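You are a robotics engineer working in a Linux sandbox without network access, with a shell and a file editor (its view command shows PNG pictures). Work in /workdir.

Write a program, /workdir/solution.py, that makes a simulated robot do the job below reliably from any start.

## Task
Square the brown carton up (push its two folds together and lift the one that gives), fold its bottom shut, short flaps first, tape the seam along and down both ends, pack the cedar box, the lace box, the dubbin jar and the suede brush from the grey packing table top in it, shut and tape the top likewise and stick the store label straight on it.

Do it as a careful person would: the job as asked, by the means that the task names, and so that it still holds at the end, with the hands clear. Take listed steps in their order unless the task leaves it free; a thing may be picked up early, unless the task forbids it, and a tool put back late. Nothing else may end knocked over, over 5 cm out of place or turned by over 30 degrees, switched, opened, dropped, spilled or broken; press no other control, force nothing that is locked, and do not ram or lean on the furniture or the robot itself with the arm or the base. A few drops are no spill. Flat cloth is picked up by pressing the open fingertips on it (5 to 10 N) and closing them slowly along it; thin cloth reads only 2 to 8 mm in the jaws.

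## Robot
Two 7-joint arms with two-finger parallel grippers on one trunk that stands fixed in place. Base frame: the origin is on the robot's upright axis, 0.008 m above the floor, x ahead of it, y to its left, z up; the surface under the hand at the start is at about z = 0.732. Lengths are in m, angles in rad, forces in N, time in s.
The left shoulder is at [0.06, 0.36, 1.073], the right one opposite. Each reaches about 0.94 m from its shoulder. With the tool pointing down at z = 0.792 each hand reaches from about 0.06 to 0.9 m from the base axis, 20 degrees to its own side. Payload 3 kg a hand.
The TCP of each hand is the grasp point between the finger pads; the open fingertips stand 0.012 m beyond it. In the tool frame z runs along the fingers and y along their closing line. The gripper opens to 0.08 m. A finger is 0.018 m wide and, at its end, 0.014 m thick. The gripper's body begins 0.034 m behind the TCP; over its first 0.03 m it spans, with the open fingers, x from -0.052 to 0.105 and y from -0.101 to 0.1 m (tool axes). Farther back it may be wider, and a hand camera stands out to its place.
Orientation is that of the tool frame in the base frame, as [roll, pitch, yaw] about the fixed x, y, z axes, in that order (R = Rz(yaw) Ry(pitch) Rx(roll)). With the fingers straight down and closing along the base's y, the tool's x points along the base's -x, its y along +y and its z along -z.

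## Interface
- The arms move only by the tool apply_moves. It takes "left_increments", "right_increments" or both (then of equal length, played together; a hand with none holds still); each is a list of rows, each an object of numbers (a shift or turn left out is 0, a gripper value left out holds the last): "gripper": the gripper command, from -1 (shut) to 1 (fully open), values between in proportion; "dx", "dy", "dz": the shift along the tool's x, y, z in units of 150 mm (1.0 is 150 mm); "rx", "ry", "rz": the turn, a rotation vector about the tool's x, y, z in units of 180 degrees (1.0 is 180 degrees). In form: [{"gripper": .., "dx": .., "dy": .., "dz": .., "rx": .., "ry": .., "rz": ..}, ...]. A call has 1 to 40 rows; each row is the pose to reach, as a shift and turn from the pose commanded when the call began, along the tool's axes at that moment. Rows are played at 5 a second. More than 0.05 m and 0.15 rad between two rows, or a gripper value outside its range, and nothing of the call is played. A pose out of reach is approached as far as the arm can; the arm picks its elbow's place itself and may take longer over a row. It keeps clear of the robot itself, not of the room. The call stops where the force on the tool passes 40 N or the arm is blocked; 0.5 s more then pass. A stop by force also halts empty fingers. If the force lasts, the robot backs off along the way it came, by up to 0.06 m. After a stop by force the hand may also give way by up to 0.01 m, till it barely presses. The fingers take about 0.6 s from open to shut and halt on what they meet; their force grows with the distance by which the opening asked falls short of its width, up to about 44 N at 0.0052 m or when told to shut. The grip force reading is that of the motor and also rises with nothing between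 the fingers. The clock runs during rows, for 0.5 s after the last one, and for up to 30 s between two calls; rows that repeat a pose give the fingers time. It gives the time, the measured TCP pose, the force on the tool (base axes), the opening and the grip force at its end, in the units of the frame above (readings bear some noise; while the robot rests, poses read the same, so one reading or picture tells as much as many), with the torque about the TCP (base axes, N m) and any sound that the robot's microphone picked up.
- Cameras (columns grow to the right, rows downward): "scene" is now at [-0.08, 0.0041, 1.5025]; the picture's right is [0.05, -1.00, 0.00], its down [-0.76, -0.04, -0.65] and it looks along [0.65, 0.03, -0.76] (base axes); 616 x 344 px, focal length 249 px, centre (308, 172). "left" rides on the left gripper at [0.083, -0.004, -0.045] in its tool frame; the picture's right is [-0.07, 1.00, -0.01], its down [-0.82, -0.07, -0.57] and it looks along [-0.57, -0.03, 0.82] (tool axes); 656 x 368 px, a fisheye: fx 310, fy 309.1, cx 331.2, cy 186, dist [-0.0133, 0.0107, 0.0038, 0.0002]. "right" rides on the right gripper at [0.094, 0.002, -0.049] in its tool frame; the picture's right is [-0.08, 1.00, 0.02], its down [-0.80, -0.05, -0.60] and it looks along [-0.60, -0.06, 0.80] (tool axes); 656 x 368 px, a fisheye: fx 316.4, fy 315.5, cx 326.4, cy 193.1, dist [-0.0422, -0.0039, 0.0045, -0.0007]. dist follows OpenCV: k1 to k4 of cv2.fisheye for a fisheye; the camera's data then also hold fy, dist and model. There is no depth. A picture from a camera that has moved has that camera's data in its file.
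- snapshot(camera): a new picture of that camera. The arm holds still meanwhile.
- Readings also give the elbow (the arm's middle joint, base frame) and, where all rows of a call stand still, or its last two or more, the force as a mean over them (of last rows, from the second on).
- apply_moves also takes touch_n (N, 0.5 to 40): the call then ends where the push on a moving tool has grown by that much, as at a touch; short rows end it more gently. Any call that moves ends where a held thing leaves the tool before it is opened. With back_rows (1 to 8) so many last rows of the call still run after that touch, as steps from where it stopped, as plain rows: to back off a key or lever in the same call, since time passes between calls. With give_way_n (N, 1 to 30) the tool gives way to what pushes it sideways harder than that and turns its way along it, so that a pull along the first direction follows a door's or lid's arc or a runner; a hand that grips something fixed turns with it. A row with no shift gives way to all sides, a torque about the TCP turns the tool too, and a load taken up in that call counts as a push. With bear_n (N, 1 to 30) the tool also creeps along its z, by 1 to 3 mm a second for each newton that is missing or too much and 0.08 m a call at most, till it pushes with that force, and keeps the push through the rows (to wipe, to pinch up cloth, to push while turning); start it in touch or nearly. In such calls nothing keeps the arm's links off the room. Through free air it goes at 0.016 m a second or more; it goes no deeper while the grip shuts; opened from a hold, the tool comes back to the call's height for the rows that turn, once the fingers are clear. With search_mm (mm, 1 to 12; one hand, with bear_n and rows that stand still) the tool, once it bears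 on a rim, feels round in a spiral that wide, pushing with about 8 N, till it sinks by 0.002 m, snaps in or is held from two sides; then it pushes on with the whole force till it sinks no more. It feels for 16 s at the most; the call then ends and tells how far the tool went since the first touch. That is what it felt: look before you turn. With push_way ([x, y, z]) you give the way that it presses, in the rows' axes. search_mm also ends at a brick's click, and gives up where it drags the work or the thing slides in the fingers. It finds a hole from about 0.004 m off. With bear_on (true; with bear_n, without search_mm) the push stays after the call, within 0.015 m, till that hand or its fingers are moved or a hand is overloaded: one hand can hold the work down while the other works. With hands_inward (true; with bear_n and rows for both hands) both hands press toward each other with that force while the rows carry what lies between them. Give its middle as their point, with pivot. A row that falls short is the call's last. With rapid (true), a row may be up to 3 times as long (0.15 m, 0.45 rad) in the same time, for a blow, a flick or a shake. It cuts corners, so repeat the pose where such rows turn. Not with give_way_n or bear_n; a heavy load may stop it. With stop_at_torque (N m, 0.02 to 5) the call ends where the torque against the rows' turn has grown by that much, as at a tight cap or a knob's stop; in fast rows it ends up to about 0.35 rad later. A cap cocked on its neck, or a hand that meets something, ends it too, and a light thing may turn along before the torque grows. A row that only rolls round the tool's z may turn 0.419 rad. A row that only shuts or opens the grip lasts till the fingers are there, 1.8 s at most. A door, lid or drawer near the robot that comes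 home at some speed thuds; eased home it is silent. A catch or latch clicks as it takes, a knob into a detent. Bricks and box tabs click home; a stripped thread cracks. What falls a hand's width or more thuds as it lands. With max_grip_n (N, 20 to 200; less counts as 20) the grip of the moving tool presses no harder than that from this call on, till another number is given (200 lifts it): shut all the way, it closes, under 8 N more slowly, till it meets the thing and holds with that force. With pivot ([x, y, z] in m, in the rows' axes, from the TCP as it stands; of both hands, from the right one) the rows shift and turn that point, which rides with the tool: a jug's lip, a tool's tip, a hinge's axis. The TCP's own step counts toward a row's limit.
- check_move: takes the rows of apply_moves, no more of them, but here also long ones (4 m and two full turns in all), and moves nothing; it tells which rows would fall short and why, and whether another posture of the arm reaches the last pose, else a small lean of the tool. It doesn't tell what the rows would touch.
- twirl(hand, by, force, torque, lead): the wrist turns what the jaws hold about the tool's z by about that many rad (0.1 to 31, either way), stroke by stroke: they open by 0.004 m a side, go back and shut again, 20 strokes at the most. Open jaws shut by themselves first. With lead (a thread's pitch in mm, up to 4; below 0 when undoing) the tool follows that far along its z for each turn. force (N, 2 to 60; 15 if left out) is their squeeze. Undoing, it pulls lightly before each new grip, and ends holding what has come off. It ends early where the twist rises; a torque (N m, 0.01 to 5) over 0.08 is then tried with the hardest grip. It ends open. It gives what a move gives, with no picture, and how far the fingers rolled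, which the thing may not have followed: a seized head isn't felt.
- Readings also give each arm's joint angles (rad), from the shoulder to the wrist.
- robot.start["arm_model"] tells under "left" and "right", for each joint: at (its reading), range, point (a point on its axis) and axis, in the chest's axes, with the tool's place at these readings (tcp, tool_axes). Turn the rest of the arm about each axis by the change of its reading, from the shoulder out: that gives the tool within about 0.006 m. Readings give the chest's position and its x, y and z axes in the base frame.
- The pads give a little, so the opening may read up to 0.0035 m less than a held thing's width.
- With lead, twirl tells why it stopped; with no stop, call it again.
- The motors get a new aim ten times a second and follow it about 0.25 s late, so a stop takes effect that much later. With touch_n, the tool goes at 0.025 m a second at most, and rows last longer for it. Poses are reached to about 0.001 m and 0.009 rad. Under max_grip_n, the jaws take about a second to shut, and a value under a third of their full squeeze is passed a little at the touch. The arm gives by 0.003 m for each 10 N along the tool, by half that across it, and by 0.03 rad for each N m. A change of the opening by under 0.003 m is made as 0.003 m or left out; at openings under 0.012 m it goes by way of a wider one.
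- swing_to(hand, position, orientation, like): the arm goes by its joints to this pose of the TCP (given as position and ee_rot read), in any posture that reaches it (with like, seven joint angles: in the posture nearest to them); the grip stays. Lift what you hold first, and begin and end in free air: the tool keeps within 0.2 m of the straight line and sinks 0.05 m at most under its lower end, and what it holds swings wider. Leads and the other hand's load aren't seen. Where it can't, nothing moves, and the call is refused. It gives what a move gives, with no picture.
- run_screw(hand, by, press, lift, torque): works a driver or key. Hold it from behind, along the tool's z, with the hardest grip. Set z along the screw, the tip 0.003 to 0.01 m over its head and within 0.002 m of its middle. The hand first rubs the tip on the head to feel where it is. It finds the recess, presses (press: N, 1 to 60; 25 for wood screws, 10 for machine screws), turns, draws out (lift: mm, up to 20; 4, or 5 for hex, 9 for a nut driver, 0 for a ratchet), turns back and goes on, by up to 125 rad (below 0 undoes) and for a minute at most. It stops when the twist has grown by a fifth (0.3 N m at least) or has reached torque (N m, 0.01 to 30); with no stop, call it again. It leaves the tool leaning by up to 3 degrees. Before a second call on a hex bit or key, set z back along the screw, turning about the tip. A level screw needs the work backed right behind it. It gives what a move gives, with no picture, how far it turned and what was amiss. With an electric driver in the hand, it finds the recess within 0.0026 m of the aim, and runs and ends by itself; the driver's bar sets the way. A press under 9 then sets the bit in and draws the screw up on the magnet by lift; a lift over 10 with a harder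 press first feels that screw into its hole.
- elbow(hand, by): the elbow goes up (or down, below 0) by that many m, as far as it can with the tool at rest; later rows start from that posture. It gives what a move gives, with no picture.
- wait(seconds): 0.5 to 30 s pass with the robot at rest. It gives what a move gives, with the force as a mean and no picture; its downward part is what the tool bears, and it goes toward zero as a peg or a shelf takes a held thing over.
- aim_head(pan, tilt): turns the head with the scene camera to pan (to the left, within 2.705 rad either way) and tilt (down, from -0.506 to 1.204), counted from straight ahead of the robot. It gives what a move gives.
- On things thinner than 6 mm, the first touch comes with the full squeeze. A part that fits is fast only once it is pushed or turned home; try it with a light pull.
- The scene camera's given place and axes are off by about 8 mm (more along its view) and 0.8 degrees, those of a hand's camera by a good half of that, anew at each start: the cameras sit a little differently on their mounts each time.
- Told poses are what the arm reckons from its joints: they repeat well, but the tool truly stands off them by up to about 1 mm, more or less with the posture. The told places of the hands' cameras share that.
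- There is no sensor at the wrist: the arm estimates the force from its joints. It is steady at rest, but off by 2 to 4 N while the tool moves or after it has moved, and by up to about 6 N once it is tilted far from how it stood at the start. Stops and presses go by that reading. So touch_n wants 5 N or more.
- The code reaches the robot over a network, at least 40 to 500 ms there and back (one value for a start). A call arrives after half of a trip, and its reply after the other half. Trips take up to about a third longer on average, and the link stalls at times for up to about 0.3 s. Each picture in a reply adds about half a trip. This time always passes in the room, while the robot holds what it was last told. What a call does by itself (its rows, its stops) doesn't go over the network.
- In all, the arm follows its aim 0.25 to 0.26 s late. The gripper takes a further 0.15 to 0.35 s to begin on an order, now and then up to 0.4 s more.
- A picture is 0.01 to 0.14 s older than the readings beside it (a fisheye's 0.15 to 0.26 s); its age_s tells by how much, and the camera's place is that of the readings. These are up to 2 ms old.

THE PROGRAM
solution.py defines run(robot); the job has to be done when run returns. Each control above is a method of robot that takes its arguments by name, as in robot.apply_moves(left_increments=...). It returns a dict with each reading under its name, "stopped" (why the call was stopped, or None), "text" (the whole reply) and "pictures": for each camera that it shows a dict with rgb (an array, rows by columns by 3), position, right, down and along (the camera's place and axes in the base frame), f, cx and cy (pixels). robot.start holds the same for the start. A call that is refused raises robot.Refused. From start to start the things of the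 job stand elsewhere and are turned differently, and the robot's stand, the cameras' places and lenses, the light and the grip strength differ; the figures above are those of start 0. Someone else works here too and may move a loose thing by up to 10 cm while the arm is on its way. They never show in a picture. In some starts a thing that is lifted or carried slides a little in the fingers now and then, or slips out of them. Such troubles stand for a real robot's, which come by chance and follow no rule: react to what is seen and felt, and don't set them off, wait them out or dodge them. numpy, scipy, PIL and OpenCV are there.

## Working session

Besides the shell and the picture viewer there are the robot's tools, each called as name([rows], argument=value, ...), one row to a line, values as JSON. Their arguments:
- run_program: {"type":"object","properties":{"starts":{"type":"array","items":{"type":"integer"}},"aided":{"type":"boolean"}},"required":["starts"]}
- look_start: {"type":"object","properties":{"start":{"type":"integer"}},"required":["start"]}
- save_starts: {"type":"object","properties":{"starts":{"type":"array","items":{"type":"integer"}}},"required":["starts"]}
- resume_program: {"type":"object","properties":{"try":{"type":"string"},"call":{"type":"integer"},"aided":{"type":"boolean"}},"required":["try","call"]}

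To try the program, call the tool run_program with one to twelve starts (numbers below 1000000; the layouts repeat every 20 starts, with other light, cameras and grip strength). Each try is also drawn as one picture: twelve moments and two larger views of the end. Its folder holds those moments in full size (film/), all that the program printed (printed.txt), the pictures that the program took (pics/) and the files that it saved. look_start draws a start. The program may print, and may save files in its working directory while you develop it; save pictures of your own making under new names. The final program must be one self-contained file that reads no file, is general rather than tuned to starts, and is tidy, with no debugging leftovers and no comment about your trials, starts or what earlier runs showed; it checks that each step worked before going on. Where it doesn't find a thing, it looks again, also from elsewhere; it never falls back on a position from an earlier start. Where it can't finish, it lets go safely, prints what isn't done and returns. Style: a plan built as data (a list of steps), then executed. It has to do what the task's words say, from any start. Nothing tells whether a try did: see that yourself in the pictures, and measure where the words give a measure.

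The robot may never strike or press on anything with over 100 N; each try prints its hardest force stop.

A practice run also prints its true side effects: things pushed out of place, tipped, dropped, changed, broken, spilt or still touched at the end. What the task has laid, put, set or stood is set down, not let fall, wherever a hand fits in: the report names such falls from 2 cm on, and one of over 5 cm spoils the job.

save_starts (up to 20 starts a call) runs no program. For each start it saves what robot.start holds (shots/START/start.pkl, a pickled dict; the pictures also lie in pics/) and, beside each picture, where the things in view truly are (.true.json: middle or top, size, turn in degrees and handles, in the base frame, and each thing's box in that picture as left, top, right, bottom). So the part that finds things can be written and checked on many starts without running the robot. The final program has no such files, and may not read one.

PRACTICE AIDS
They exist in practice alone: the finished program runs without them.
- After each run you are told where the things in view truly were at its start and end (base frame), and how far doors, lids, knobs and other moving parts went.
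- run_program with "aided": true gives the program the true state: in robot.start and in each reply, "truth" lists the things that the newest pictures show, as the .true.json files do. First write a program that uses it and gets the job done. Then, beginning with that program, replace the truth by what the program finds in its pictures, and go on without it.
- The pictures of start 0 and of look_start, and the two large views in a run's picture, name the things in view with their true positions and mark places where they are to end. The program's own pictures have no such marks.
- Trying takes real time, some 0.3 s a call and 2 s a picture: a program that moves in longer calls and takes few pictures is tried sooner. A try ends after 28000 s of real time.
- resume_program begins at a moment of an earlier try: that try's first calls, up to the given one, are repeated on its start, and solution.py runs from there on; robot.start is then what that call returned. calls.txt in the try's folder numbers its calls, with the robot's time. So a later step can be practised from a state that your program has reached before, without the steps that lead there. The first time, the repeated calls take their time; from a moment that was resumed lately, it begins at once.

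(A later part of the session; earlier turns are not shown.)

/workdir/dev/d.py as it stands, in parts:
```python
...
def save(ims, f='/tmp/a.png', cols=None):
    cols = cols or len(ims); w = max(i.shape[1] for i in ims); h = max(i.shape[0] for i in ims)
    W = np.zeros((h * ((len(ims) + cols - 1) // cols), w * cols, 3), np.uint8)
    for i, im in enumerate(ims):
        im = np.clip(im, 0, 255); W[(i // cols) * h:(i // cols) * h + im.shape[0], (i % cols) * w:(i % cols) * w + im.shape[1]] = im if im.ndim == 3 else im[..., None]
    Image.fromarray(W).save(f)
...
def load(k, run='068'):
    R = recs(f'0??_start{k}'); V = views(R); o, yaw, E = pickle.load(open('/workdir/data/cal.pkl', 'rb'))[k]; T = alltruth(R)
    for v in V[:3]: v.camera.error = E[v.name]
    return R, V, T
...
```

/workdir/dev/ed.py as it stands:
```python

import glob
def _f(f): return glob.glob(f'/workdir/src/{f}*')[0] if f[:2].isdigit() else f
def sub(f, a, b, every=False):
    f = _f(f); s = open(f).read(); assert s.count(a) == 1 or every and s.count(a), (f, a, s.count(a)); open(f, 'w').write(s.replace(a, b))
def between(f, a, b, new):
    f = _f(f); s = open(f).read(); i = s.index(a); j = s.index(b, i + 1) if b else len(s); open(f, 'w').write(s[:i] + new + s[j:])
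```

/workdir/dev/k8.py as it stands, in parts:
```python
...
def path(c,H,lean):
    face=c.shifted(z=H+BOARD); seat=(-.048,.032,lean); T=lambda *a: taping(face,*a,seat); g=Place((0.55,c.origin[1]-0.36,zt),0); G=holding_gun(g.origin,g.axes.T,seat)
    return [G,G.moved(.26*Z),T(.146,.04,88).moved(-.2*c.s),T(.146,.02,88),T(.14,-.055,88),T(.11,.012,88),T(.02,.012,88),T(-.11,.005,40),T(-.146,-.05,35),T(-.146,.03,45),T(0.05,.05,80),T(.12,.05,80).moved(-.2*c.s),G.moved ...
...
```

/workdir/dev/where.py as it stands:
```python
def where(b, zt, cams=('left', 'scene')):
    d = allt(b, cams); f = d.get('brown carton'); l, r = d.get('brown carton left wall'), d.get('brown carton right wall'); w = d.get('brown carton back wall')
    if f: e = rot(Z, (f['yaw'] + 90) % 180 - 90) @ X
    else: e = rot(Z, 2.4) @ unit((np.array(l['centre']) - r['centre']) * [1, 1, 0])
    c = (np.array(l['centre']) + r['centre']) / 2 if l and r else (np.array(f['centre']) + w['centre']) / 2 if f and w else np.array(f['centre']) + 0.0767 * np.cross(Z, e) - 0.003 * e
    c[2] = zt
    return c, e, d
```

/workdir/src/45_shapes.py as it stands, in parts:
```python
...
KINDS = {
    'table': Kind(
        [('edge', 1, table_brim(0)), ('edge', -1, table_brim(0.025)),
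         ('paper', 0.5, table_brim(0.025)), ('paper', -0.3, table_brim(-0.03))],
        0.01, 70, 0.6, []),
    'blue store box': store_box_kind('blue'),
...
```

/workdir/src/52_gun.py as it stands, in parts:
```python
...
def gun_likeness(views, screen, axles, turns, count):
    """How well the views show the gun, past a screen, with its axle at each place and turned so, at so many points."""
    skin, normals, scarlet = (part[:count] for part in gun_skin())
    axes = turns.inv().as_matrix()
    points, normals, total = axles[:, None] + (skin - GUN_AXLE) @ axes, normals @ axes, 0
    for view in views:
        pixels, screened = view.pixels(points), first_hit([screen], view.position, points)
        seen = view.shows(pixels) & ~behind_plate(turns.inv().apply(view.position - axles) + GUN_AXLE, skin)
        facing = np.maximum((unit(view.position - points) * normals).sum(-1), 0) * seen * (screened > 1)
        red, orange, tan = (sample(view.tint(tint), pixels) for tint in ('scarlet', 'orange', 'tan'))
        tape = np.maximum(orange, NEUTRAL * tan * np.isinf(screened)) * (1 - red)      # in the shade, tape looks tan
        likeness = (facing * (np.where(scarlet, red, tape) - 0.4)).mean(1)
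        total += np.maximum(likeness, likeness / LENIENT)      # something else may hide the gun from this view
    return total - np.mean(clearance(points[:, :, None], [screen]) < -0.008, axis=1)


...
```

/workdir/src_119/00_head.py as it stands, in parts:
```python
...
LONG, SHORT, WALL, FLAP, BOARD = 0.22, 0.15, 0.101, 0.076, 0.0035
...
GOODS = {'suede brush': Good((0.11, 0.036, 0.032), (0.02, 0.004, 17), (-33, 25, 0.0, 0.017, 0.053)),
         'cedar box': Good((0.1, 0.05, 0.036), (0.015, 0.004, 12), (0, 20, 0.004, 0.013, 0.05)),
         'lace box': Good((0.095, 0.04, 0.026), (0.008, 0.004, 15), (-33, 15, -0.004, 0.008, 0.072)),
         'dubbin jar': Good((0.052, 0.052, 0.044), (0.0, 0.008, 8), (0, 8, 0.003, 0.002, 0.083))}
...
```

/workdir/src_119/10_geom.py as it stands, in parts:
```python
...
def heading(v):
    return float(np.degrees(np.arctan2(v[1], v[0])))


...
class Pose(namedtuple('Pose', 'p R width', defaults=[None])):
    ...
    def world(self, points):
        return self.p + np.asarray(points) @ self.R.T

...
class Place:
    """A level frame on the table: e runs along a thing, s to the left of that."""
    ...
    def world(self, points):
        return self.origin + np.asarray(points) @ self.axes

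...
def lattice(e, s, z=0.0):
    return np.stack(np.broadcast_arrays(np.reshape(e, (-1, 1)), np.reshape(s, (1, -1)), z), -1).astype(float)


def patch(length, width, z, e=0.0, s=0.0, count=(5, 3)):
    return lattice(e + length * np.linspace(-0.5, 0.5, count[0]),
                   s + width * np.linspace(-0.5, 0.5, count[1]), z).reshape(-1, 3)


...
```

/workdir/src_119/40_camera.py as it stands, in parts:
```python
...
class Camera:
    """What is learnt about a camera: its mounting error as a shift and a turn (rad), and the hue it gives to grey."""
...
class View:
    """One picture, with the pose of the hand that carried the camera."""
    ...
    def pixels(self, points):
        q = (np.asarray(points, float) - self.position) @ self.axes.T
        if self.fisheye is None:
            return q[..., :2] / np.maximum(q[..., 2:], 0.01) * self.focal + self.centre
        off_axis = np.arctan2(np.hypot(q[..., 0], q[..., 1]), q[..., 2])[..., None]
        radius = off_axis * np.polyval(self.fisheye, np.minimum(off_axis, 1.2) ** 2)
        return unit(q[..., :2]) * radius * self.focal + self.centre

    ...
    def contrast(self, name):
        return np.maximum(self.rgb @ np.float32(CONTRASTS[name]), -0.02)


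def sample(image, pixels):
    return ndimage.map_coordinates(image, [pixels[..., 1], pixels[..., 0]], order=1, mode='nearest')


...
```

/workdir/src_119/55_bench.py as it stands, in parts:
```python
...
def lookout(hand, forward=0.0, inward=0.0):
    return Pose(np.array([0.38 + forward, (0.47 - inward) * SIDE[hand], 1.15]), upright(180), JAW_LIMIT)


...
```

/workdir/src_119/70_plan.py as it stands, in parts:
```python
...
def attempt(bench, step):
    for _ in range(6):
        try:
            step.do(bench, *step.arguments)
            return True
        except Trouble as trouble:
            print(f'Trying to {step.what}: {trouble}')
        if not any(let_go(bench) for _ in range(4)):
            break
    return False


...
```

```bash
cd /workdir && python3 - <<'E'
exec(open('dev/ed.py').read())
sub('52','NEUTRAL * tan','0.5 * tan')
sub('52','''        likeness = (facing * (np.where(scarlet, red, tape) - 0.4)).mean(1)
        total += np.maximum(likeness, likeness / LENIENT)      # something else may hide the gun from this view
''','''        total += (facing * (np.where(scarlet, red, tape) - 0.4)).mean(1)
''')
E
cat dev/g5.py | head -20; cat dev/d.py; export OMP_NUM_THREADS=1; time timeout 570 python3 dev/g8.py 2,66,3 pass
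```

```text
exec(open('/workdir/dev/d.py').read())
def bench_of(run):
    b = Bench.__new__(Bench); b.__dict__.update(state(run, 'end')); return b
def flat_gun(b, x, y, yaw, up=True):
    R = rot(Z, yaw) @ (np.eye(3) if up else rot(X, 180)); return Pose(np.array([x, y, b.things['table'].origin[2] + 0.029]) - R @ [0, 0, 0.029], R)
def top(b, gun=None, hands=(), extra=()):
    im = np.full((400, 440, 3), 255, np.uint8); px = lambda P: np.int32(np.c_[220 - (P[:, 1] - b.work.origin[1] + 0.12) * 480, 330 - (P[:, 0] - b.work.origin[0] + 0.1) * 480])
    def poly(solids, col):
        for s in solids: cv2.polylines(im, [cv2.convexHull(px(np.reshape(s, (-1, 3))))], True, col, 1, cv2.LINE_AA)
    poly(b.solids_round('tape gun'), (90, 90, 90)); poly([b.things['table'].world(block(0.7, TABLE_WIDTH, 0.01, 0.35))], (0, 0, 0))
    if b.gun_place: poly(b.gun_place.put(list(GUN_PARTS.values())), (255, 190, 190))
    if gun: poly(gun.put(list(GUN_PARTS.values())), (255, 0, 0))
    for h in hands: poly([h.world(hand_points(h.width))], (0, 0, 255))
    poly(extra, (0, 160, 0))
    return im
if __name__ == '__main__':
    ims = []
    for s, g in ((160, (0.769, -0.11, 124)), (161, (0.766, -0.053, 145)), (153, (0.726, -0.028, 128)), (111, (0.787, -0.041, -98)), (159, (0.693, -0.017, -164)), (152, (0.914, -0.024, 164))):
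        b = bench_of(f'116_start{s}'); ims.append(top(b, flat_gun(b, *g)))
    save(ims, cols=3)
"""offline access to src + recordings"""
import glob, pickle, sys, os, shutil
from PIL import Image
exec(''.join(open(f).read() for f in sorted(glob.glob('/workdir/src/[0-7]*.py'))))
np.set_printoptions(precision=4, suppress=True, linewidth=200)
def keep():
    for f in glob.glob('/workdir/runs/*/rec.pkl'):
        shutil.move(f, '/workdir/data/' + f.split('/')[-2] + '.pkl')
def recs(name):
    keep(); R = pickle.load(open(sorted(glob.glob(f'/workdir/data/{name}*.pkl'))[0], 'rb'))
    for r in R:
        if 'pic' in r: r['pic']['rgb'] = cv2.imdecode(r['pic']['rgb'], 1)
    return R
def save(ims, f='/tmp/a.png', cols=None):
    cols = cols or len(ims); w = max(i.shape[1] for i in ims); h = max(i.shape[0] for i in ims)
    W = np.zeros((h * ((len(ims) + cols - 1) // cols), w * cols, 3), np.uint8)
    for i, im in enumerate(ims):
        im = np.clip(im, 0, 255); W[(i // cols) * h:(i // cols) * h + im.shape[0], (i % cols) * w:(i % cols) * w + im.shape[1]] = im if im.ndim == 3 else im[..., None]
    Image.fromarray(W).save(f)
import json
def shot(k):
    S = pickle.load(open(f'/workdir/shots/{k}/start.pkl', 'rb')); T = {}
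    for c in ('right', 'left', 'scene'):
        d = json.load(open(f'/workdir/shots/{k}/pics/000_{c}.true.json'))
        for x in (d if isinstance(d, list) else d.get('things', d)): T[x['name']] = x
    return [dict(tag='park', cam=c, pic=S['pictures'][c], truth=T, tool=None if c == 'scene' else (np.array(S[c + '_position']), Rotation.from_euler('xyz', S[c + '_ee_rot']).as_matrix(), 0.08)) for c in ('left', 'right', 'scene')]
def views(R):
    E = {c: Camera(np.array([.003, .005]) * (1 + (c == 'scene'))) for c in ('left', 'right', 'scene')}
    V = [View(E[r['cam']], r['pic'], r['tool'] and Pose(*r['tool'])) for r in R]
    for v, r in zip(V, R): v.name = r['cam']; v.raw = r['pic']['rgb'].astype(np.float32)
    return V
def alltruth(R): return {k: v for r in R for k, v in r['truth'].items()}
def true_flat(T):
    zt = T['red tape gun']['foot_top_z'][0]
    l, k = np.array(T['brown carton left wall']['centre']), np.array(T['brown carton back wall']['centre']); u = unit((k - l) * [1, 1, 0]); c = l + 0.11 * u; c[2] = zt
    return Place(c, heading(u))
def draw(v, solids, screens=(), im=None, sc=2, col=(0,255,255)):
    if im is None: im=cv2.resize(v.raw,None,fx=sc,fy=sc,interpolation=cv2.INTER_CUBIC).clip(0,255).astype(np.uint8)
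    a,b,sh=edge_samples(solids,0.006); C=np.vstack([s.reshape(-1,3) for s in solids]); P=C[a]+sh*(C[b]-C[a]); ch,n=outline(v,solids,P,C[b]-C[a])
    for p in (v.pixels(P[ch])+.5)*sc-.5: cv2.circle(im,tuple(int(round(x)) for x in p),1,col,-1)
    return im
def load(k, run='068'):
    R = recs(f'0??_start{k}'); V = views(R); o, yaw, E = pickle.load(open('/workdir/data/cal.pkl', 'rb'))[k]; T = alltruth(R)
    for v in V[:3]: v.camera.error = E[v.name]
    return R, V, T
def ortho(v, P):
    px = v.pixels(P).astype(np.float32); return cv2.remap(v.raw, px[..., 0], px[..., 1], cv2.INTER_CUBIC).clip(0, 255)
def tplace(x, turn=0): return Place([*x['centre'][:2], x['foot_top_z'][0]], x['yaw'] + turn)
def grid(im, n):
    im = im.copy(); im[::n] = im[::n] * 0.6 + [0, 100, 100]; im[:, ::n] = im[:, ::n] * 0.6 + [0, 100, 100]; return im
def state(run, step):
    src = open('/workdir/dev/ov.py').read(); exec(src[src.index('def dec(x)'):src.index('_init, _run')], globals())
    return dec(pickle.load(open(glob.glob(f'/workdir/runs/{run}*/states.pkl')[0], 'rb'))[step][1])
def vs(run, R):
    S = state(run, 'end'); V = [View(S['cameras'][r['cam']], r['pic'], r['tool'] and Pose(*r['tool'])) for r in R]
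    for v, r in zip(V, R): v.name = r['cam']; v.raw = r['pic']['rgb'].astype(np.float32)
    return V
def log(*a): print(*a)
def frecs(folder):
    """records from a run's pics folder"""
    R = []
    for f in sorted(glob.glob(folder + '/*.png'), key=lambda f: int(os.path.basename(f).split('_')[0])):
        n, c = os.path.basename(f)[:-4].split('_'); p = json.load(open(f[:-4] + '.json')); p['rgb'] = np.array(Image.open(f).convert('RGB'))
        R.append(dict(call=int(n), cam=c, pic=p, tool=None, truth={}))
    return R
22 of 66 wide bad 0 time 26.763636363636362 median 4.0 least [0.051, 0.133, 0.159, 0.175]
('9166', 541, 0, (29, 154, 0.039), (28, 155, 0.051), 27.8)
real	9m21.945s
user	15m46.513s
sys	0m58.815s
```

```bash
cd /workdir && grep -n "0.5 \* tan" src/52_gun.py; grep -n "class View" -A62 src/40_camera.py; grep -n "^TINTS" -A14 src/40_camera.py; grep -n "suede brush" -A6 src/45_shapes.py; ls runs | tail -30; ls runs/119_start164/pics | wc -l
```

```text
45:        tape = np.maximum(orange, 0.5 * tan * np.isinf(screened)) * (1 - red)      # in the shade, tape looks tan
35:class View:
36-    """One picture, with the pose of the hand that carried the camera."""
37-
38-    def __init__(self, camera, picture, tool=None):
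39-        self.camera, self.tool, self.layers = camera, tool, {}
40-        self.told_position = np.array(picture['position'], float)
41-        self.told_axes = np.array([picture['right'], picture['down'], picture['along']], float)
42-        self.focal = np.array([picture['f'], picture.get('fy', picture['f'])], float)
43-        self.centre = np.array([picture['cx'], picture['cy']], float)
44-        self.fisheye = np.r_[1, picture['dist']][::-1] if picture.get('model') == 'fisheye' else None
45-        self.rgb = cv2.GaussianBlur(np.asarray(picture['rgb'], np.float32), (0, 0), 0.6) + 1
46-        hues, light = self.rgb / self.rgb.mean(2, keepdims=True), self.rgb.mean(2)
47-        if camera.hue is None:
48-            pixels = self.pixels(patch(0.3, 1.0, TABLE_HEIGHT, e=0.6, count=(15, 40)))
49-            column, row = pixels[self.shows(pixels)].astype(int).T
50-            camera.hue = table_hue(np.vstack([np.ones(3), hues[row, column]]))
51-        grey = (np.abs(hues - camera.hue).max(2) < 0.04) & (light > 50)
52-        self.rgb /= camera.hue * np.median(np.append(light[grey], 150))
53-
54-    @property
55-    def position(self):
56-        return self.told_position + self.camera.error[:3] @ self.told_axes
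57-
58-    @property
59-    def axes(self):
60-        return cv2.Rodrigues(self.camera.error[3:])[0] @ self.told_axes
61-
62-    def pixels(self, points):
63-        q = (np.asarray(points, float) - self.position) @ self.axes.T
64-        if self.fisheye is None:
65-            return q[..., :2] / np.maximum(q[..., 2:], 0.01) * self.focal + self.centre
66-        off_axis = np.arctan2(np.hypot(q[..., 0], q[..., 1]), q[..., 2])[..., None]
67-        radius = off_axis * np.polyval(self.fisheye, np.minimum(off_axis, 1.2) ** 2)
68-        return unit(q[..., :2]) * radius * self.focal + self.centre
69-
70-    def shows(self, pixels, margin=1):
71-        inside = ((pixels > margin) & (pixels < np.array(self.rgb.shape[1::-1]) - 1 - margin)).all(-1)
72-        if self.fisheye is None:
73-            return inside
74-        return inside & (np.linalg.norm(pixels - self.centre, axis=-1) < 0.46 * self.rgb.shape[1] - margin)
75-
76-    def tint(self, name):
77-        if name not in self.layers:
78-            r, g, b = cv2.split(self.rgb)
79-            light = (r + g + b) / 3 + 0.02
80-            self.layers[name] = TINTS[name]((r - g) / light, (g - b) / light, light)
81-        return self.layers[name]
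82-
83-    def contrast(self, name):
84-        return np.maximum(self.rgb @ np.float32(CONTRASTS[name]), -0.02)
85-
86-
87-def sample(image, pixels):
88-    return ndimage.map_coordinates(image, [pixels[..., 1], pixels[..., 0]], order=1, mode='nearest')
89-
90-
91-def tint_at(views, tint, points):
92-    """How much of that tint the views see at these points; nearer views count for more."""
93-    total, weights = 0, 1e-9
94-    for view in views:
95-        pixels = view.pixels(points)
96-        sight = view.position - points
97-        weight = view.shows(pixels) * np.abs(sight[..., 2]) / np.linalg.norm(sight, axis=-1) ** 3
4:TINTS = {
5-    'edge': lambda u, w, light: ramp(sum(ndimage.gaussian_gradient_magnitude(x, 2) for x in (u, w, np.log(light))),
6-                                     0.008, 0.04),
7-    'paper': lambda u, w, light: ramp(np.hypot(u, w), 0.26, 0.16) * ramp(light, 0.35, 0.5),
8-    'tan': lambda u, w, light: ramp(w, 0.09, 0.22) * ramp(u, -0.06, 0.02) * ramp(u - w, 0.4, 0.2),
9-    'wood': lambda u, w, light: ramp(w, 0.06, 0.14) * ramp(u, -0.06, 0) * ramp(u - w, 0.3, 0.1) * ramp(light, 0.5, 0.8),
10-    'orange': lambda u, w, light: ramp(u + w, 0.75, 0.95) * ramp(w, 0.2, 0.35),
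11-    'red': lambda u, w, light: ramp(u - w, 0.06, 0.3) * ramp(u, 0.05, 0.15),
12-    'scarlet': lambda u, w, light: ramp(u - w, 0.4, 0.7) * ramp(u, 0.4, 0.6),
13-    'blue': lambda u, w, light: ramp(-u - w, 0.08, 0.3) * ramp(w, 0.05, 0),
14-    'green': lambda u, w, light: ramp(w - u, 0.1, 0.35) * ramp(u, 0.02, -0.04) * ramp(w, 0, 0.08),
15-    'dark': lambda u, w, light: ramp(light, 0.85, 0.5) * ramp(np.hypot(u, w), 0.6, 0.35),
16-}
17-# Mixes of r, g and b in which a tint stands out against the table, shadows or not.
18-CONTRASTS = {'tan': (0.4, 0.6, -1), 'red': (1, -1.5, 0.5), 'scarlet': (0.5, -1, 0.5), 'blue': (-0.7, -0.3, 1),
132:    'suede brush': Kind(
133-        [('wood', 1, patch(0.09, 0.022, 0.032, count=(8, 3))), ('wood', -1, border(0.145, 0.08, 0.032))],
134:        0.005, 180, 0.45, [block(*GOODS['suede brush'].size)], 'tan', [block(0.108, 0.035, 0.03, foot=0.014)]),
135-}
136-
137-
138-def relocated(views, carton):
139-    """The carton at the place near its last one where the views show most of it."""
140-    corners = corners_of(carton._replace(place=ORIGIN).solids)
117_start155
117_start157
117_start158
117_start159
117_start160
117_start161
117_start162
117_start163
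118_start111
118_start152
118_start153
118_start155
118_start156
118_start158
118_start159
118_start160
118_start162
118_start163
119_start164
119_start165
119_start166
119_start167
119_start168
119_start169
119_start170
119_start171
119_start172
119_start173
119_start174
119_start175
292
```

```bash
cd /workdir && ls data/pics115 | head -3; cat > dev/s1.py <<'E'
"""the pictures of the check after packing, in final runs"""
exec(open('/workdir/dev/d.py').read())
out = []
for folder in sorted(glob.glob('/workdir/runs/119_*/pics')) + sorted(glob.glob('/workdir/data/pics115/*')):
    fs = sorted(glob.glob(folder + '/*_left.json'), key=lambda f: int(os.path.basename(f).split('_')[0])); P = [json.load(open(f)) for f in fs]
    k0 = [k for k, f in enumerate(fs) if int(os.path.basename(f).split('_')[0]) > 0][0]
    ax = lambda p: np.array([p['right'], p['down'], p['along']]).T
    T0 = lookout('left'); Rc = T0.R.T @ ax(P[k0]); pc = T0.R.T @ (P[k0]['position'] - T0.p); cam = Camera((0.003, 0.005)); n = 0
    def view(k): return View(cam, dict(P[k], rgb=np.array(Image.open(fs[k][:-5] + '.png').convert('RGB'))))
    view(k0)
    for k, p in enumerate(P):
        R = ax(p) @ Rc.T; t = p['position'] - R @ pc
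        if R[2, 2] < -0.999 and abs(heading(R[:, 0]) - 97) < 25 and abs(t[2] - 0.985) < 0.02 and k > 25:
            place = Place(t - 0.25 * Z + 0.005 * R[:, 0], heading(R[:, 0]) - 90); out.append((fs[k].split('start')[-1][:3] if 'start' in fs[k] else folder[-3:], os.path.basename(fs[k])[:3], n, view(k), place)); n += 1
pickle.dump([(a, b, n, v.rgb, v.pixels(pl.world(patch(LONG - 0.04, SHORT - 0.05, 0.04, count=(60, 33))))) for a, b, n, v, pl in out], open('/workdir/data/packed.pkl', 'wb'))
ims = []
for a, b, n, v, pl in out:
    if n == 0 or a in ('164', '165'):
        px = v.pixels(pl.world(patch(LONG - 0.04, SHORT - 0.05, 0.04, count=(60, 33)))); c, l = (sample(v.contrast(t), px) for t in ('tan', 'white'))
        print(a, b, n, round((np.percentile(c, 97) - np.percentile(c, 30)) / np.percentile(l, 30), 2), round(np.percentile(l, 97) / np.percentile(l, 30), 2), round(np.percentile(l, 90) / np.percentile(l, 30), 2), end=' | ')
        if a in ('164', '165', '166', '167') and n < 1: ims.append(v.rgb * 150)
save(ims, cols=2)
E
python3 dev/s1.py; grep -n "^CONTRASTS" -A3 src/40_camera.py
```

```text
158
159
160
164 278 0 0.67 2.22 1.99 | 165 342 0 0.68 1.6 1.44 | 166 297 0 1.1 2.31 2.04 | 167 298 0 1.13 2.32 2.08 | 168 317 0 1.55 2.66 2.29 | 169 308 0 1.53 2.64 2.32 | 170 321 0 1.59 2.83 2.46 | 171 273 0 0.9 2.59 2.27 | 172 302 0 1.44 2.23 1.74 | 173 293 0 1.2 2.6 2.26 | 174 315 0 1.63 2.96 2.59 | 175 303 0 1.16 2.73 2.43 | 158 326 0 1.84 2.69 1.83 | 160 412 0 1.49 2.45 2.16 | 161 296 0 0.99 2.03 1.79 | 162 340 0 1.19 2.68 2.38 | 18:CONTRASTS = {'tan': (0.4, 0.6, -1), 'red': (1, -1.5, 0.5), 'scarlet': (0.5, -1, 0.5), 'blue': (-0.7, -0.3, 1),
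19-             'green': (-1, 1.5, -0.5), 'white': (0.15, 0.15, 0.15), 'paper': (-0.1, 0, 0.4)}
20-
21-
```

View /tmp/a.png

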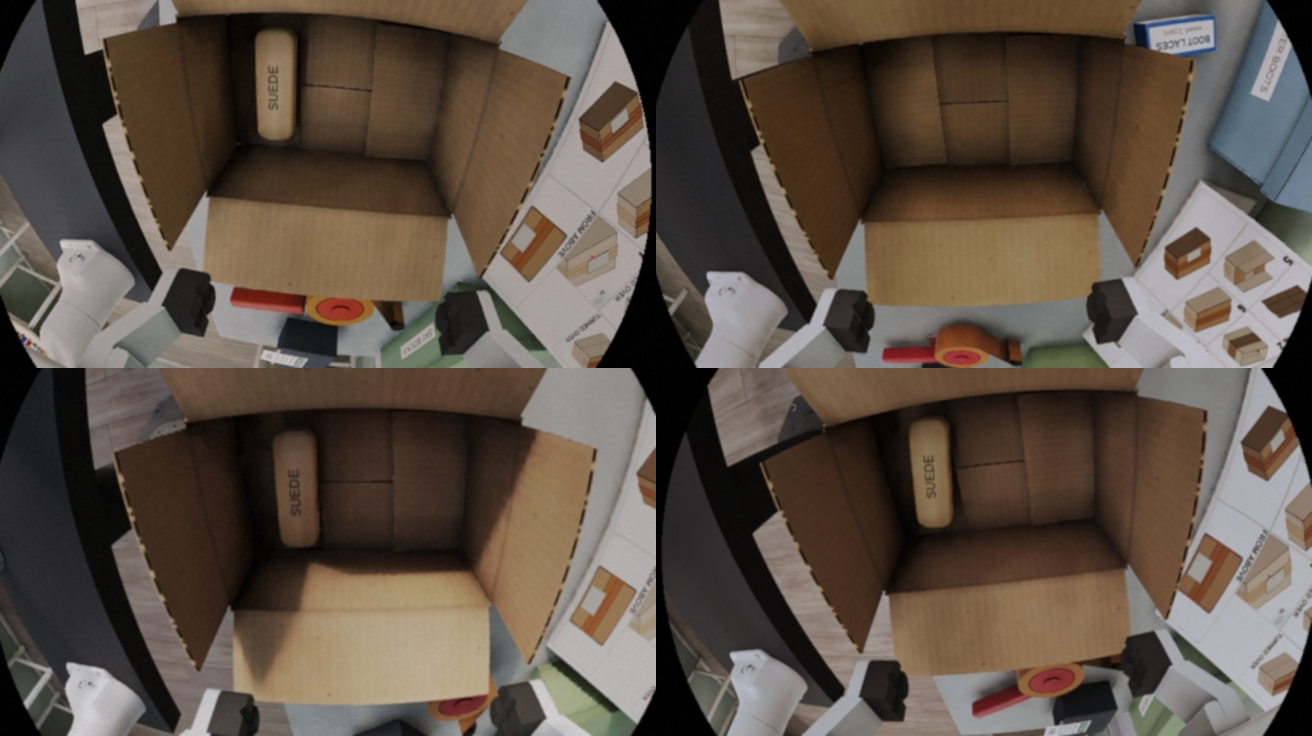

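```bash
cd /workdir && grep -n "def patch" -A4 src/10_geom.py; grep -n "def lattice" -A4 src/10_geom.py; sed -n 100,135p src/45_shapes.py; cat >> dev/s1.py <<'E'
print()
for a, b, n, v, pl in out:
    if n < 4:
        px = v.pixels(pl.world(lattice(np.arange(-0.099, 0.1, 0.003), np.arange(-0.048, 0.05, 0.003), 0.04))); l = sample(v.contrast('white'), px)
        print(a, n, [round(float(np.percentile(ndimage.white_tophat(sample(v.contrast(t), px), 22), 95) / np.percentile(l, 30)), 2) for t in ('white', *(KINDS[g].tint for g in list(GOODS)[1:]))], end='\n' if n == 3 else '   ')
E
python3 dev/s1.py | tail -n +2
```

```text
110:def patch(length, width, z, e=0.0, s=0.0, count=(5, 3)):
111-    return lattice(e + length * np.linspace(-0.5, 0.5, count[0]),
112-                   s + width * np.linspace(-0.5, 0.5, count[1]), z).reshape(-1, 3)
113-
114-
106:def lattice(e, s, z=0.0):
107-    return np.stack(np.broadcast_arrays(np.reshape(e, (-1, 1)), np.reshape(s, (1, -1)), z), -1).astype(float)
108-
109-
110-def patch(length, width, z, e=0.0, s=0.0, count=(5, 3)):
        0.01, 70, 0.6, []),
    'blue store box': store_box_kind('blue'),
    'green store box': store_box_kind('green'),
    'leaflet': Kind(
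        [leaflet_marks(0.05, 1, 0.125, 0.1, 0.075, -0.065, -0.1, -0.135),
         leaflet_marks(0.05, -1, 0.18, 0.02, -0.02, -0.18),
         leaflet_marks(0.0, -0.5, 0.1, 0, -0.1), leaflet_marks(0.095, -0.5, 0.15, 0.05, -0.12, -0.15),
         leaflet_marks(0.135, 1, 0.15, 0.05, -0.05), leaflet_marks(0.225, 0.5, 0.15, 0.05, -0.05, -0.15)],
        0.012, 70, 0.35, [prism([(0, -0.21, 0), (0.195, -0.21, 0), (0.136, -0.21, 0.268)], 0.42 * Y)], 'white'),
    'flat carton': Kind(
        [('tan', 1, patch(0.33, 0.21, FLAT_THICKNESS, count=(7, 5))),
         ('tan', -1, border(0.41, 0.29, FLAT_THICKNESS, count=(10, 8)))],
        0.015, 180, 0.5, Carton(ORIGIN, 'lying', FLAT_ANGLE).solids, 'tan'),
    'tape gun': Kind(
        [('scarlet', 1, ring(0.025, 0.056, 0.036, 0.009)), ('orange', 1, ring(0.046, 0.056, 0.036, 0.009)),
         ('scarlet', 1, patch(0.11, 0.008, 0.044, -0.09, -0.017, (8, 2)))],
        0.008, 360, 1.9,
        [drum(0.055, GUN_WIDTH, 0.036, 0.009), block(0.135, 0.022, 0.044, -0.087, GUN_HANDLE_Y),
         block(0.085, 0.038, 0.055, 0.108, -0.041)],
        'scarlet', [drum(0.037, 0.056, 0.036, 0.009, 0.055), block(0.13, 0.022, 0.044, -0.088, -0.017, 0.014)]),
    'label': Kind(
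        [('dark', 1, patch(0.02, 0.09, FEEDER_HEIGHT, e=-0.068)),
         ('dark', 1, patch(0.07, 0.088, FEEDER_HEIGHT, -0.04, 0, (5, 2))),
         ('paper', 1, patch(0.05, 0.045, FEEDER_HEIGHT, e=0.012)),
         ('green', 0.5, patch(0.004, 0.045, FEEDER_HEIGHT, -0.033, 0, (2, 6)))],
        0.007, 360, 1.2, [block(0.115, 0.12, FEEDER_HEIGHT, e=-0.04)],
        'white', [block(LABEL_LENGTH, LABEL_WIDTH, FEEDER_HEIGHT, foot=FEEDER_HEIGHT - 0.0005)]),
    'cedar box': box_kind('red', *GOODS['cedar box'].size),
    'lace box': box_kind('blue', *GOODS['lace box'].size),
    'dubbin jar': Kind(
        [('green', 1, ring(0.021, 0.044)), ('green', -1, ring(0.055, 0.044))],
        0.005, 1, 0.4, [drum(0.026, 0.044)], 'green'),
    'suede brush': Kind(
        [('wood', 1, patch(0.09, 0.022, 0.032, count=(8, 3))), ('wood', -1, border(0.145, 0.08, 0.032))],
        0.005, 180, 0.45, [block(*GOODS['suede brush'].size)], 'tan', [block(0.108, 0.035, 0.03, foot=0.014)]),
}
164 0 [2.08, 0.31, 0.0, 0.02]   165 0 [0.88, 0.34, 0.0, 0.0]   166 0 [1.96, 0.85, 0.0, 0.04]   166 1 [3.49, 2.14, 0.0, 0.07]   166 2 [4.49, 1.91, 1.74, 0.17]   166 3 [4.87, 0.67, 1.93, 2.11]
167 0 [2.12, 0.33, 0.0, 0.0]   167 1 [3.04, 2.15, 0.0, 0.09]   167 2 [3.82, 1.66, 1.58, 0.12]   167 3 [4.21, 0.68, 1.81, 2.04]
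168 0 [2.34, 0.74, 0.0, 0.01]   168 1 [4.57, 3.43, 0.0, 0.1]   168 2 [6.33, 2.5, 2.75, 0.36]   168 3 [6.38, 1.26, 2.38, 2.67]
169 0 [2.48, 1.44, 0.0, 0.1]   169 1 [5.36, 3.13, 0.0, 0.15]   169 2 [6.32, 2.68, 2.24, 0.18]   169 3 [7.11, 0.97, 2.26, 2.74]
170 0 [2.51, 0.75, 0.0, 0.03]   170 1 [3.4, 2.65, 0.0, 0.05]   170 2 [4.33, 2.17, 2.01, 0.08]   170 3 [4.75, 0.97, 2.36, 2.6]
171 0 [2.55, 0.58, 0.0, 0.01]   171 1 [3.59, 3.03, 0.0, 0.02]   171 2 [3.97, 2.6, 0.86, 0.18]   171 3 [4.2, 1.19, 1.03, 2.8]
172 0 [2.04, 1.16, 0.0, 0.11]   172 1 [4.81, 3.53, 0.02, 0.21]   172 2 [3.37, 1.31, 1.22, 0.3]   172 3 [4.57, 1.29, 0.34, 4.12]
173 0 [2.42, 1.11, 0.0, 0.02]   173 1 [3.82, 1.71, 0.0, 0.1]   173 2 [4.47, 1.68, 1.81, 0.14]   173 3 [5.1, 0.61, 1.86, 2.54]
174 0 [2.85, 1.01, 0.0, 0.06]   174 1 [4.58, 3.36, 0.0, 0.11]   174 2 [5.16, 2.28, 1.75, 0.19]   174 3 [5.65, 0.83, 1.74, 2.43]
175 0 [2.43, 0.72, 0.0, 0.0]   175 1 [3.72, 2.24, 0.0, 0.02]   175 2 [4.28, 2.1, 1.44, 0.07]   175 3 [4.39, 0.72, 1.35, 2.44]
158 0 [2.18, 1.64, 0.0, 0.0]   158 1 [5.37, 3.79, 0.0, 0.03]   158 2 [3.34, 2.03, 0.71, 0.06]   158 3 [2.89, 1.32, 0.28, 2.38]
160 0 [2.26, 0.67, 0.0, 0.0]   160 1 [4.08, 3.63, 0.0, 0.13]   160 2 [4.72, 3.02, 2.27, 0.28]   160 3 [5.06, 1.07, 2.58, 2.58]
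161 0 [1.91, 0.68, 0.0, 0.02]   161 1 [2.75, 2.2, 0.0, 0.04]   161 2 [3.32, 1.77, 1.16, 0.07]   161 3 [3.55, 0.6, 1.37, 2.43]
162 0 [2.47, 0.99, 0.0, 0.0]   162 1 [3.81, 2.35, 0.0, 0.02]   162 2 [4.39, 2.24, 1.47, 0.06]   162 3 [4.73, 0.59, 1.55, 2.39]
```

```bash
cd /workdir && python3 - <<'E'
s=open('dev/s1.py').read()
s=s.replace("np.arange(-0.099, 0.1, 0.003)","np.arange(-0.09, 0.091, 0.003)").replace("22), 95)","22), 97)")
open('dev/s1.py','w').write(s)
E
python3 dev/s1.py | tail -n +2
```

```text
164 0 [1.99, 0.31, 0.0, 0.02]   165 0 [0.88, 0.34, 0.0, 0.0]   166 0 [1.92, 0.84, 0.0, 0.06]   166 1 [3.34, 2.68, 0.0, 0.08]   166 2 [4.29, 2.17, 2.53, 0.18]   166 3 [4.73, 1.09, 2.74, 2.3]
167 0 [2.01, 0.36, 0.0, 0.0]   167 1 [2.78, 2.61, 0.0, 0.12]   167 2 [3.58, 2.07, 1.94, 0.12]   167 3 [3.84, 1.02, 2.1, 2.02]
168 0 [2.24, 0.72, 0.0, 0.02]   168 1 [3.92, 3.52, 0.0, 0.16]   168 2 [5.51, 3.22, 2.82, 0.34]   168 3 [5.71, 1.68, 2.81, 3.52]
169 0 [2.26, 1.34, 0.0, 0.08]   169 1 [4.68, 3.75, 0.0, 0.13]   169 2 [5.99, 2.8, 3.18, 0.17]   169 3 [6.49, 1.46, 3.02, 2.69]
170 0 [2.42, 0.74, 0.0, 0.01]   170 1 [3.08, 3.34, 0.0, 0.05]   170 2 [3.97, 2.94, 3.1, 0.11]   170 3 [4.34, 1.55, 3.27, 2.65]
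171 0 [2.32, 0.55, 0.0, 0.01]   171 1 [3.24, 3.57, 0.0, 0.02]   171 2 [3.58, 3.11, 1.58, 0.34]   171 3 [3.77, 1.46, 1.46, 2.61]
172 0 [1.97, 1.09, 0.0, 0.11]   172 1 [4.12, 3.43, 0.03, 0.2]   172 2 [3.12, 2.06, 1.69, 0.33]   172 3 [5.31, 1.4, 0.85, 4.69]
173 0 [2.34, 1.05, 0.0, 0.01]   173 1 [3.55, 2.31, 0.0, 0.12]   173 2 [4.31, 1.84, 2.04, 0.15]   173 3 [4.65, 0.9, 2.12, 2.57]
174 0 [2.62, 0.94, 0.0, 0.06]   174 1 [4.17, 3.54, 0.0, 0.1]   174 2 [4.87, 3.29, 2.29, 0.24]   174 3 [5.14, 1.28, 2.5, 2.39]
175 0 [2.27, 0.68, 0.0, 0.0]   175 1 [3.38, 2.82, 0.0, 0.03]   175 2 [4.02, 2.75, 2.01, 0.09]   175 3 [3.98, 1.18, 1.91, 2.42]
158 0 [2.22, 1.62, 0.0, 0.01]   158 1 [4.68, 4.33, 0.0, 0.05]   158 2 [3.01, 2.5, 3.1, 0.16]   158 3 [3.49, 1.51, 1.62, 2.39]
160 0 [2.15, 0.73, 0.0, 0.0]   160 1 [3.77, 4.1, 0.0, 0.14]   160 2 [4.37, 3.64, 3.04, 0.28]   160 3 [4.38, 1.65, 2.99, 2.56]
161 0 [1.78, 0.69, 0.0, 0.02]   161 1 [2.49, 2.6, 0.0, 0.04]   161 2 [3.12, 2.07, 1.91, 0.08]   161 3 [3.23, 1.29, 1.96, 2.41]
162 0 [2.27, 0.94, 0.0, 0.0]   162 1 [3.49, 3.2, 0.0, 0.02]   162 2 [3.99, 2.41, 2.08, 0.07]   162 3 [4.44, 1.1, 2.34, 2.46]
```

```bash
cd /workdir && ls runs | cut -c1-3 | uniq -c | tail -32 | tr '\n' ' '; echo; grep -H "left hand is empty" runs/*/printed.txt | sed 's/printed.txt//; s/runs.//; s/Trying to//; s/: the left hand is empty//' | cut -c1-80; cat dev/ov.py | head -70
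```

```text
      1 078       4 079       1 080       1 081       1 082       6 083       8 084       1 085       1 086       8 087       8 088       1 089       1 090       1 091       1 092       1 093       8 094       1 095      12 096       1 097       1 098       1 099      12 100       8 111       1 112       1 113      12 114      12 115      12 116      12 117      10 118      12 119 
075_start110/: pack the dubbin jar
087_start102/: pack the dubbin jar
088_start103/: pack the dubbin jar
088_start113/: pack the lace box
088_start113/: pack the lace box
088_start113/: pack the dubbin jar
094_start122/: make room on the table
094_start124/: make room on the table
094_start125/: make room on the table
094_start125/: pack the dubbin jar
095_start125/: exp
096_start129/: pack the lace box
096_start136/: pack the lace box
111_start1038/:While freeing the left hand
114_start1038/: pack the cedar box
114_start1038/: pack the cedar box
114_start1038/: pack the lace box
114_start1120/: make room on the table
114_start1128/: pack the dubbin jar
114_start1185/: pack the suede brush
115_start154/: pack the suede brush
115_start154/: pack the dubbin jar
115_start157/: pack the dubbin jar
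115_start158/: pack the suede brush
115_start158/: pack the lace box
115_start158/: pack the lace box
115_start162/: make room on the table
116_start160/: make room on the table
116_start160/: make room on the table
118_start158/: make room on the table
118_start158/: make room on the table
118_start162/: make room on the table
118_start162/: make room on the table
118_start162/: make room on the table
119_start166/: pack the lace box
119_start172/: pack the suede brush
119_start172/: pack the cedar box
119_start174/: pack the dubbin jar


# ---- dev overlay
import pickle, base64, traceback, time
np.set_printoptions(precision=3, suppress=True, linewidth=200)
REC, TRUE, STATES, LOG, QS = [], {}, {}, [], []
def truth(o):
    t = o.get('truth', [])
    if isinstance(t, dict): t = t.get('things', t)
    return {x['name']: x for x in t}
def TL(): return TRUE.get('store label', dict(centre=[0, 0, 0], yaw=0, foot_top_z=0))
def log(*a): LOG.append(' '.join(map(str, a)))
LIM = {'left': [[-2.86234, 2.86234], [-1.72788, 1.72788], [-2.86234, 2.86234], [0.10472, 3.03687], [-2.86234, 2.86234], [-0.57596, 3.12414], [-3.64774, 2.07694]], 'right': [[-2.86234, 2.86234], [-1.72788, 1.72788], [-2.86234, 2.86234], [0.10472, 3.03687], [-2.86234, 2.86234], [-0.57596, 3.12414], [-3.64774, 2.07694]]}
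class Dev: calls = CALLS0; step = -1
_call, _look, _fit, _find = Arms.call, Bench.look, Bench.see_carton, Bench.find
def jm(arms, h):
    q = np.array(arms.readings[h + '_joint angles']); lim = np.array(LIM[h]); m = np.minimum(q - lim[:, 0], lim[:, 1] - q)
    return f' J{m.argmin() + 1}:{m.min():.2f}' if m.min() < 0.15 else ''
def call(self, control, **kw):
    o = _call(self, control, **kw); Dev.calls += 1
    if control not in ('snapshot', 'check_move'):
        QS.append((Dev.calls, [(o[h + '_joint angles'], o[h + '_position'], o[h + '_ee_rot']) for h in HANDS]))
        fr = [f for f in traceback.extract_stack() if f.name in STEPNAMES]
        log(f"  #{Dev.calls} t{o['time_s']:.0f} L{fr[-1].lineno if fr else 0}", *[f"{h[0]}{'*' if h + '_increments' in kw else ''} {self.pose(h).p} F{self.force(h).round().astype(int)} w{self.width(h) * 1000:.1f}{jm(self, h)}" for h in HANDS], (o['stopped'] or '')[:150], *[l[:160] for l in o['text'].split('\n') if 'heard' in l or 'out of reach' in l])
    return o
def look(self, *names):
    V = []
    for c in names or self.cameras:
        V += _look(self, c); o = self.arms.readings; p = dict(o['pictures'][c]); p['rgb'] = cv2.imencode('.png', np.ascontiguousarray(p['rgb']))[1]; t = truth(o)
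        REC.append(dict(tag=Dev.step, call=Dev.calls, cam=c, pic=p, tool=V[-1].tool and tuple(V[-1].tool), truth=t)); TRUE.update({k: {**v, 'call': Dev.calls} for k, v in t.items()})
    g = TRUE.get('red tape gun')
    if self.arms.holds['right'] and self.arms.holds['right'][0] == 0.015 and g: p = self.arms.pose('right'); log('GUN in hand', p.R.T @ (g['centre'] - p.p), 'tilt', g['tilt'])
    return V
def true_carton():
    d = {k[13:]: v for k, v in TRUE.items() if k.startswith('brown carton') and v['call'] > Dev.calls - 3}; s = ''
    for a, b in (('left wall', 'right wall'), ('', 'back wall')):
        if a in d and b in d: s = f"{(np.array(d[a]['centre']) + d[b]['centre']) / 2}"
    if '' in d: s += f" yaw {d['']['yaw']} tilt {d['']['tilt']}"
    return s + ' ' + ' '.join(f"{''.join(w[0] for w in k.split())}={v['now']:.0f}" for k, v in sorted(d.items()) if abs(v.get('now', 0)) > 1.5)
def see_carton(self, *a, **k):
    try: return _fit(self, *a, **k)
    finally:
        c = max(self.fits, key=lambda f: f.agreement).values
        log(f'CARTON {c.stance} {c.place.origin[:2]} {c.place.yaw:.1f} {c.angle:.1f} {np.round(c.flaps).astype(int)} agr', *[f'{f.agreement:.2f}' for f in self.fits], '| true', true_carton())
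def find_(self, name, views, near=None, kind=None, **o):
    p = _find(self, name, views, near, **o); t = TRUE.get({'tape gun': 'red tape gun', 'label': 'store label'}.get(name, name))
    log('FIND', kind or name, *(['none'] if p is None else [p.values[[0, 1, 3]], np.round(p.info, 2), t and ((p.origin - t['centre'])[:2] * 1000).round()])); return p
Arms.call, Bench.look, Bench.see_carton, Bench.find = call, look, see_carton, find_
def enc(x):
    if isinstance(x, Place): return ('P', x.values.tolist())
    if isinstance(x, Camera): return ('K', {k: enc(v) for k, v in vars(x).items()})
    if isinstance(x, Pose): return ('O', [enc(v) for v in x])
    if isinstance(x, Carton): return ('C', [enc(v) for v in x])
    if isinstance(x, dict): return ('D', {k: enc(v) for k, v in x.items()})
    if isinstance(x, np.ndarray): return ('A', x.tolist())
    return ('V', x)
def dec(x):
    k, v = x
    if k == 'K': c = Camera((0, 0)); vars(c).update({a: dec(b) for a, b in v.items()}); return c
    return {'P': lambda: Place(v[:3], v[3]), 'O': lambda: Pose(*map(dec, v)), 'C': lambda: Carton(*map(dec, v)), 'D': lambda: {a: dec(b) for a, b in v.items()}, 'A': lambda: np.array(v), 'V': lambda: v}[k]()
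_init, _run = Bench.__init__, run
def init(self, robot):
    _init(self, robot); Dev.bench = self
    if STATE: vars(self).update(dec(pickle.loads(base64.b64decode(STATE))))
Bench.__init__ = init
def snapshot_state(bench): return (Dev.calls, enc({k: v for k, v in vars(bench).items() if k not in ('arms', 'fits', 'views', 'bites')}))
def wrapped(i, step):
    def do(bench, *a):
        Dev.step = i; STATES.setdefault(i, snapshot_state(bench)); log(f'STEP {i} {step.what} @{Dev.calls}')
        try: r = step.do(bench, *a)
```

```bash
cd /workdir && grep -n "def ring" -A4 src/10_geom.py; grep -n "def clearance" -A10 src/10_geom.py; grep -n "def store_box_kind" -A10 src/45_shapes.py; grep -n "def bulk" -B1 -A6 src/45_shapes.py; grep -n "def hand_points" -B1 -A14 src/30_poses.py; cat dev/x20.py; sed -n 70,120p dev/ov.py
```

```text
120:def ring(radius, z, e=0.0, s=0.0, count=16):
121-    angles = np.arange(count) * 360 / count
122-    return np.column_stack([e + radius * cos(angles), s + radius * sin(angles), np.full(count, z)])
123-
124-
182:def clearance(points, solids):
183-    """The least gap between each set of points and the solids. Heights are better known, so they count threefold."""
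184-    scale = np.array([1, 1, 3])
185-    return np.min([(points @ (normals * scale).T + offsets).max(-1).min(-1)
186-                   for normals, offsets in (planes_of(solid * scale) for solid in solids)], axis=0)
187-
188-
75:def store_box_kind(tint):
76-    return Kind([(tint, 1, patch(0.21, 0.28, 0.138)), (tint, -1, patch(0.15, 0.37, 0.138, count=(5, 2))),
77-                 (tint, 1, patch(0, 0.28, 0.012, e=-0.115, count=(1, 8))),
78-                 (tint, -1, patch(0, 0.28, 0, e=-0.135, count=(1, 8))),
79-                 ('edge', 1, border(0.24, 0.31, 0.138, count=(6, 9))),
80-                 ('edge', -1, border(0.19, 0.26, 0.138, count=(6, 9)))],
81-                0.01, 40, 0.35, [block(0.24, 0.31, 0.14)])
82-
83-
84-def table_brim(inset):
85-    return np.vstack([patch(0, TABLE_WIDTH - 0.06, 0, e=inset, count=(1, 30)),
50-    @property
51:    def bulk(self):
52-        """The standing carton as one solid, roofed by its long flaps."""
53-        height, fold = self.place.local(self.rim.origin)[2], np.clip(np.mean(self.flaps[::2]), 1, 89)
54-        half = [(SHORT / 2, 0), (SHORT / 2, height), (SHORT / 2 - FLAP * sin(fold), height + FLAP * cos(fold))]
55-        gable = [(-LONG / 2, side * s, up) for side in (1, -1) for s, up in half[::side]]
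56-        return self.place.world(prism(gable, LONG * X))
57-

def exp(bench):
    """practice only: open the fingers somewhere on the gun's way, then recover"""
    arms = bench.arms; rng = np.random.default_rng(int(abs(bench.carton.place.origin[0]) * 1e7)); score = []
    for n in range(4):
        face = carton_at_work_place(bench, {'flaps': HALF_SHUT}, {'flaps': SHUT}).face
        hold_flaps_shut(arms, face); mode = (n + int(bench.work.yaw)) % 4; u = rng.random()
        try:
            seat = fetch_gun(bench); over = taping(face, END - 0.01, ROLLER_RADIUS + 0.008, 88, seat)
            if mode == 0: arms.shift('right', 0.15 * u * Z)
            else:
                bench.rise('right', height=0.42, step=0.025)
                arms.move('right', over.moved(0.135 * Z - 0.17 * face.s))
                if mode == 1: arms.shift('right', -0.08 * u * (face.s + face.e))
                if mode == 2: arms.shift('right', 0.17 * u * face.s)
                if mode == 3:
                    lower_gun(arms, over.moved(0.1 * u * Z))
            log('DROP', mode, round(u, 2)); arms.release('right', 0.028); arms.shift('right', 0, hold=6)
        except Trouble as x: log("REAL SLIP", x)
        let_go(bench); t0 = arms.readings['time_s']
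        for k in range(3):
            try:
                recover_gun(bench); break
            except Trouble as x:
                log('FAIL', repr(x)[:200], [f.lineno for f in traceback.extract_tb(x.__traceback__)]); print(n, str(x)[:90]); bench.look(); let_go(bench)
        else: print('drop', n, 'mode', mode, 'NOT recovered'); return
        print('drop', n, 'mode', mode, 'recovered in', round(arms.readings['time_s'] - t0))
def attempt(bench, step, _a=attempt):
    if step.what != 'exp': return _a(bench, step)
    try: step.do(bench)
    except Trouble as x: print('exp ended:', x)
    return True
        try: r = step.do(bench, *a)
        except Exception as x: log('FAIL', repr(x)[:200], [f.lineno for f in traceback.extract_tb(x.__traceback__)]); bench.look(); raise
        STATES[i + 1] = snapshot_state(bench); return r
    return step._replace(do=do)
PLAN = [wrapped(i, s) for i, s in enumerate(PLAN)][FIRST:LAST]
def run(robot):
    try: _run(robot)
    except Exception as x:
        if not isinstance(x, Trouble): print(traceback.format_exc()[-700:])
        Dev.bench.look()
    finally:
        STATES['end'] = snapshot_state(Dev.bench); STATES['q'] = QS
        pickle.dump(REC, open('rec.pkl', 'wb')); pickle.dump(STATES, open('states.pkl', 'wb')); open('log.txt', 'w').write('\n'.join(LOG) + '\n')

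def hang(bench):
    bench.look('right', 'scene'); g = TRUE.get('red tape gun'); p = bench.arms.pose('right')
    if g and g['call'] > Dev.calls - 2: d = g['centre'] - p.p; log('HANG', round(np.degrees(np.arctan2(d @ unit(p.R[:, 0] * [1, 1, 0]), -d[2]))), 'toward camera; distance', np.linalg.norm(d).round(3), 'grip', bench.arms.readings['right_grasp_force'])
```

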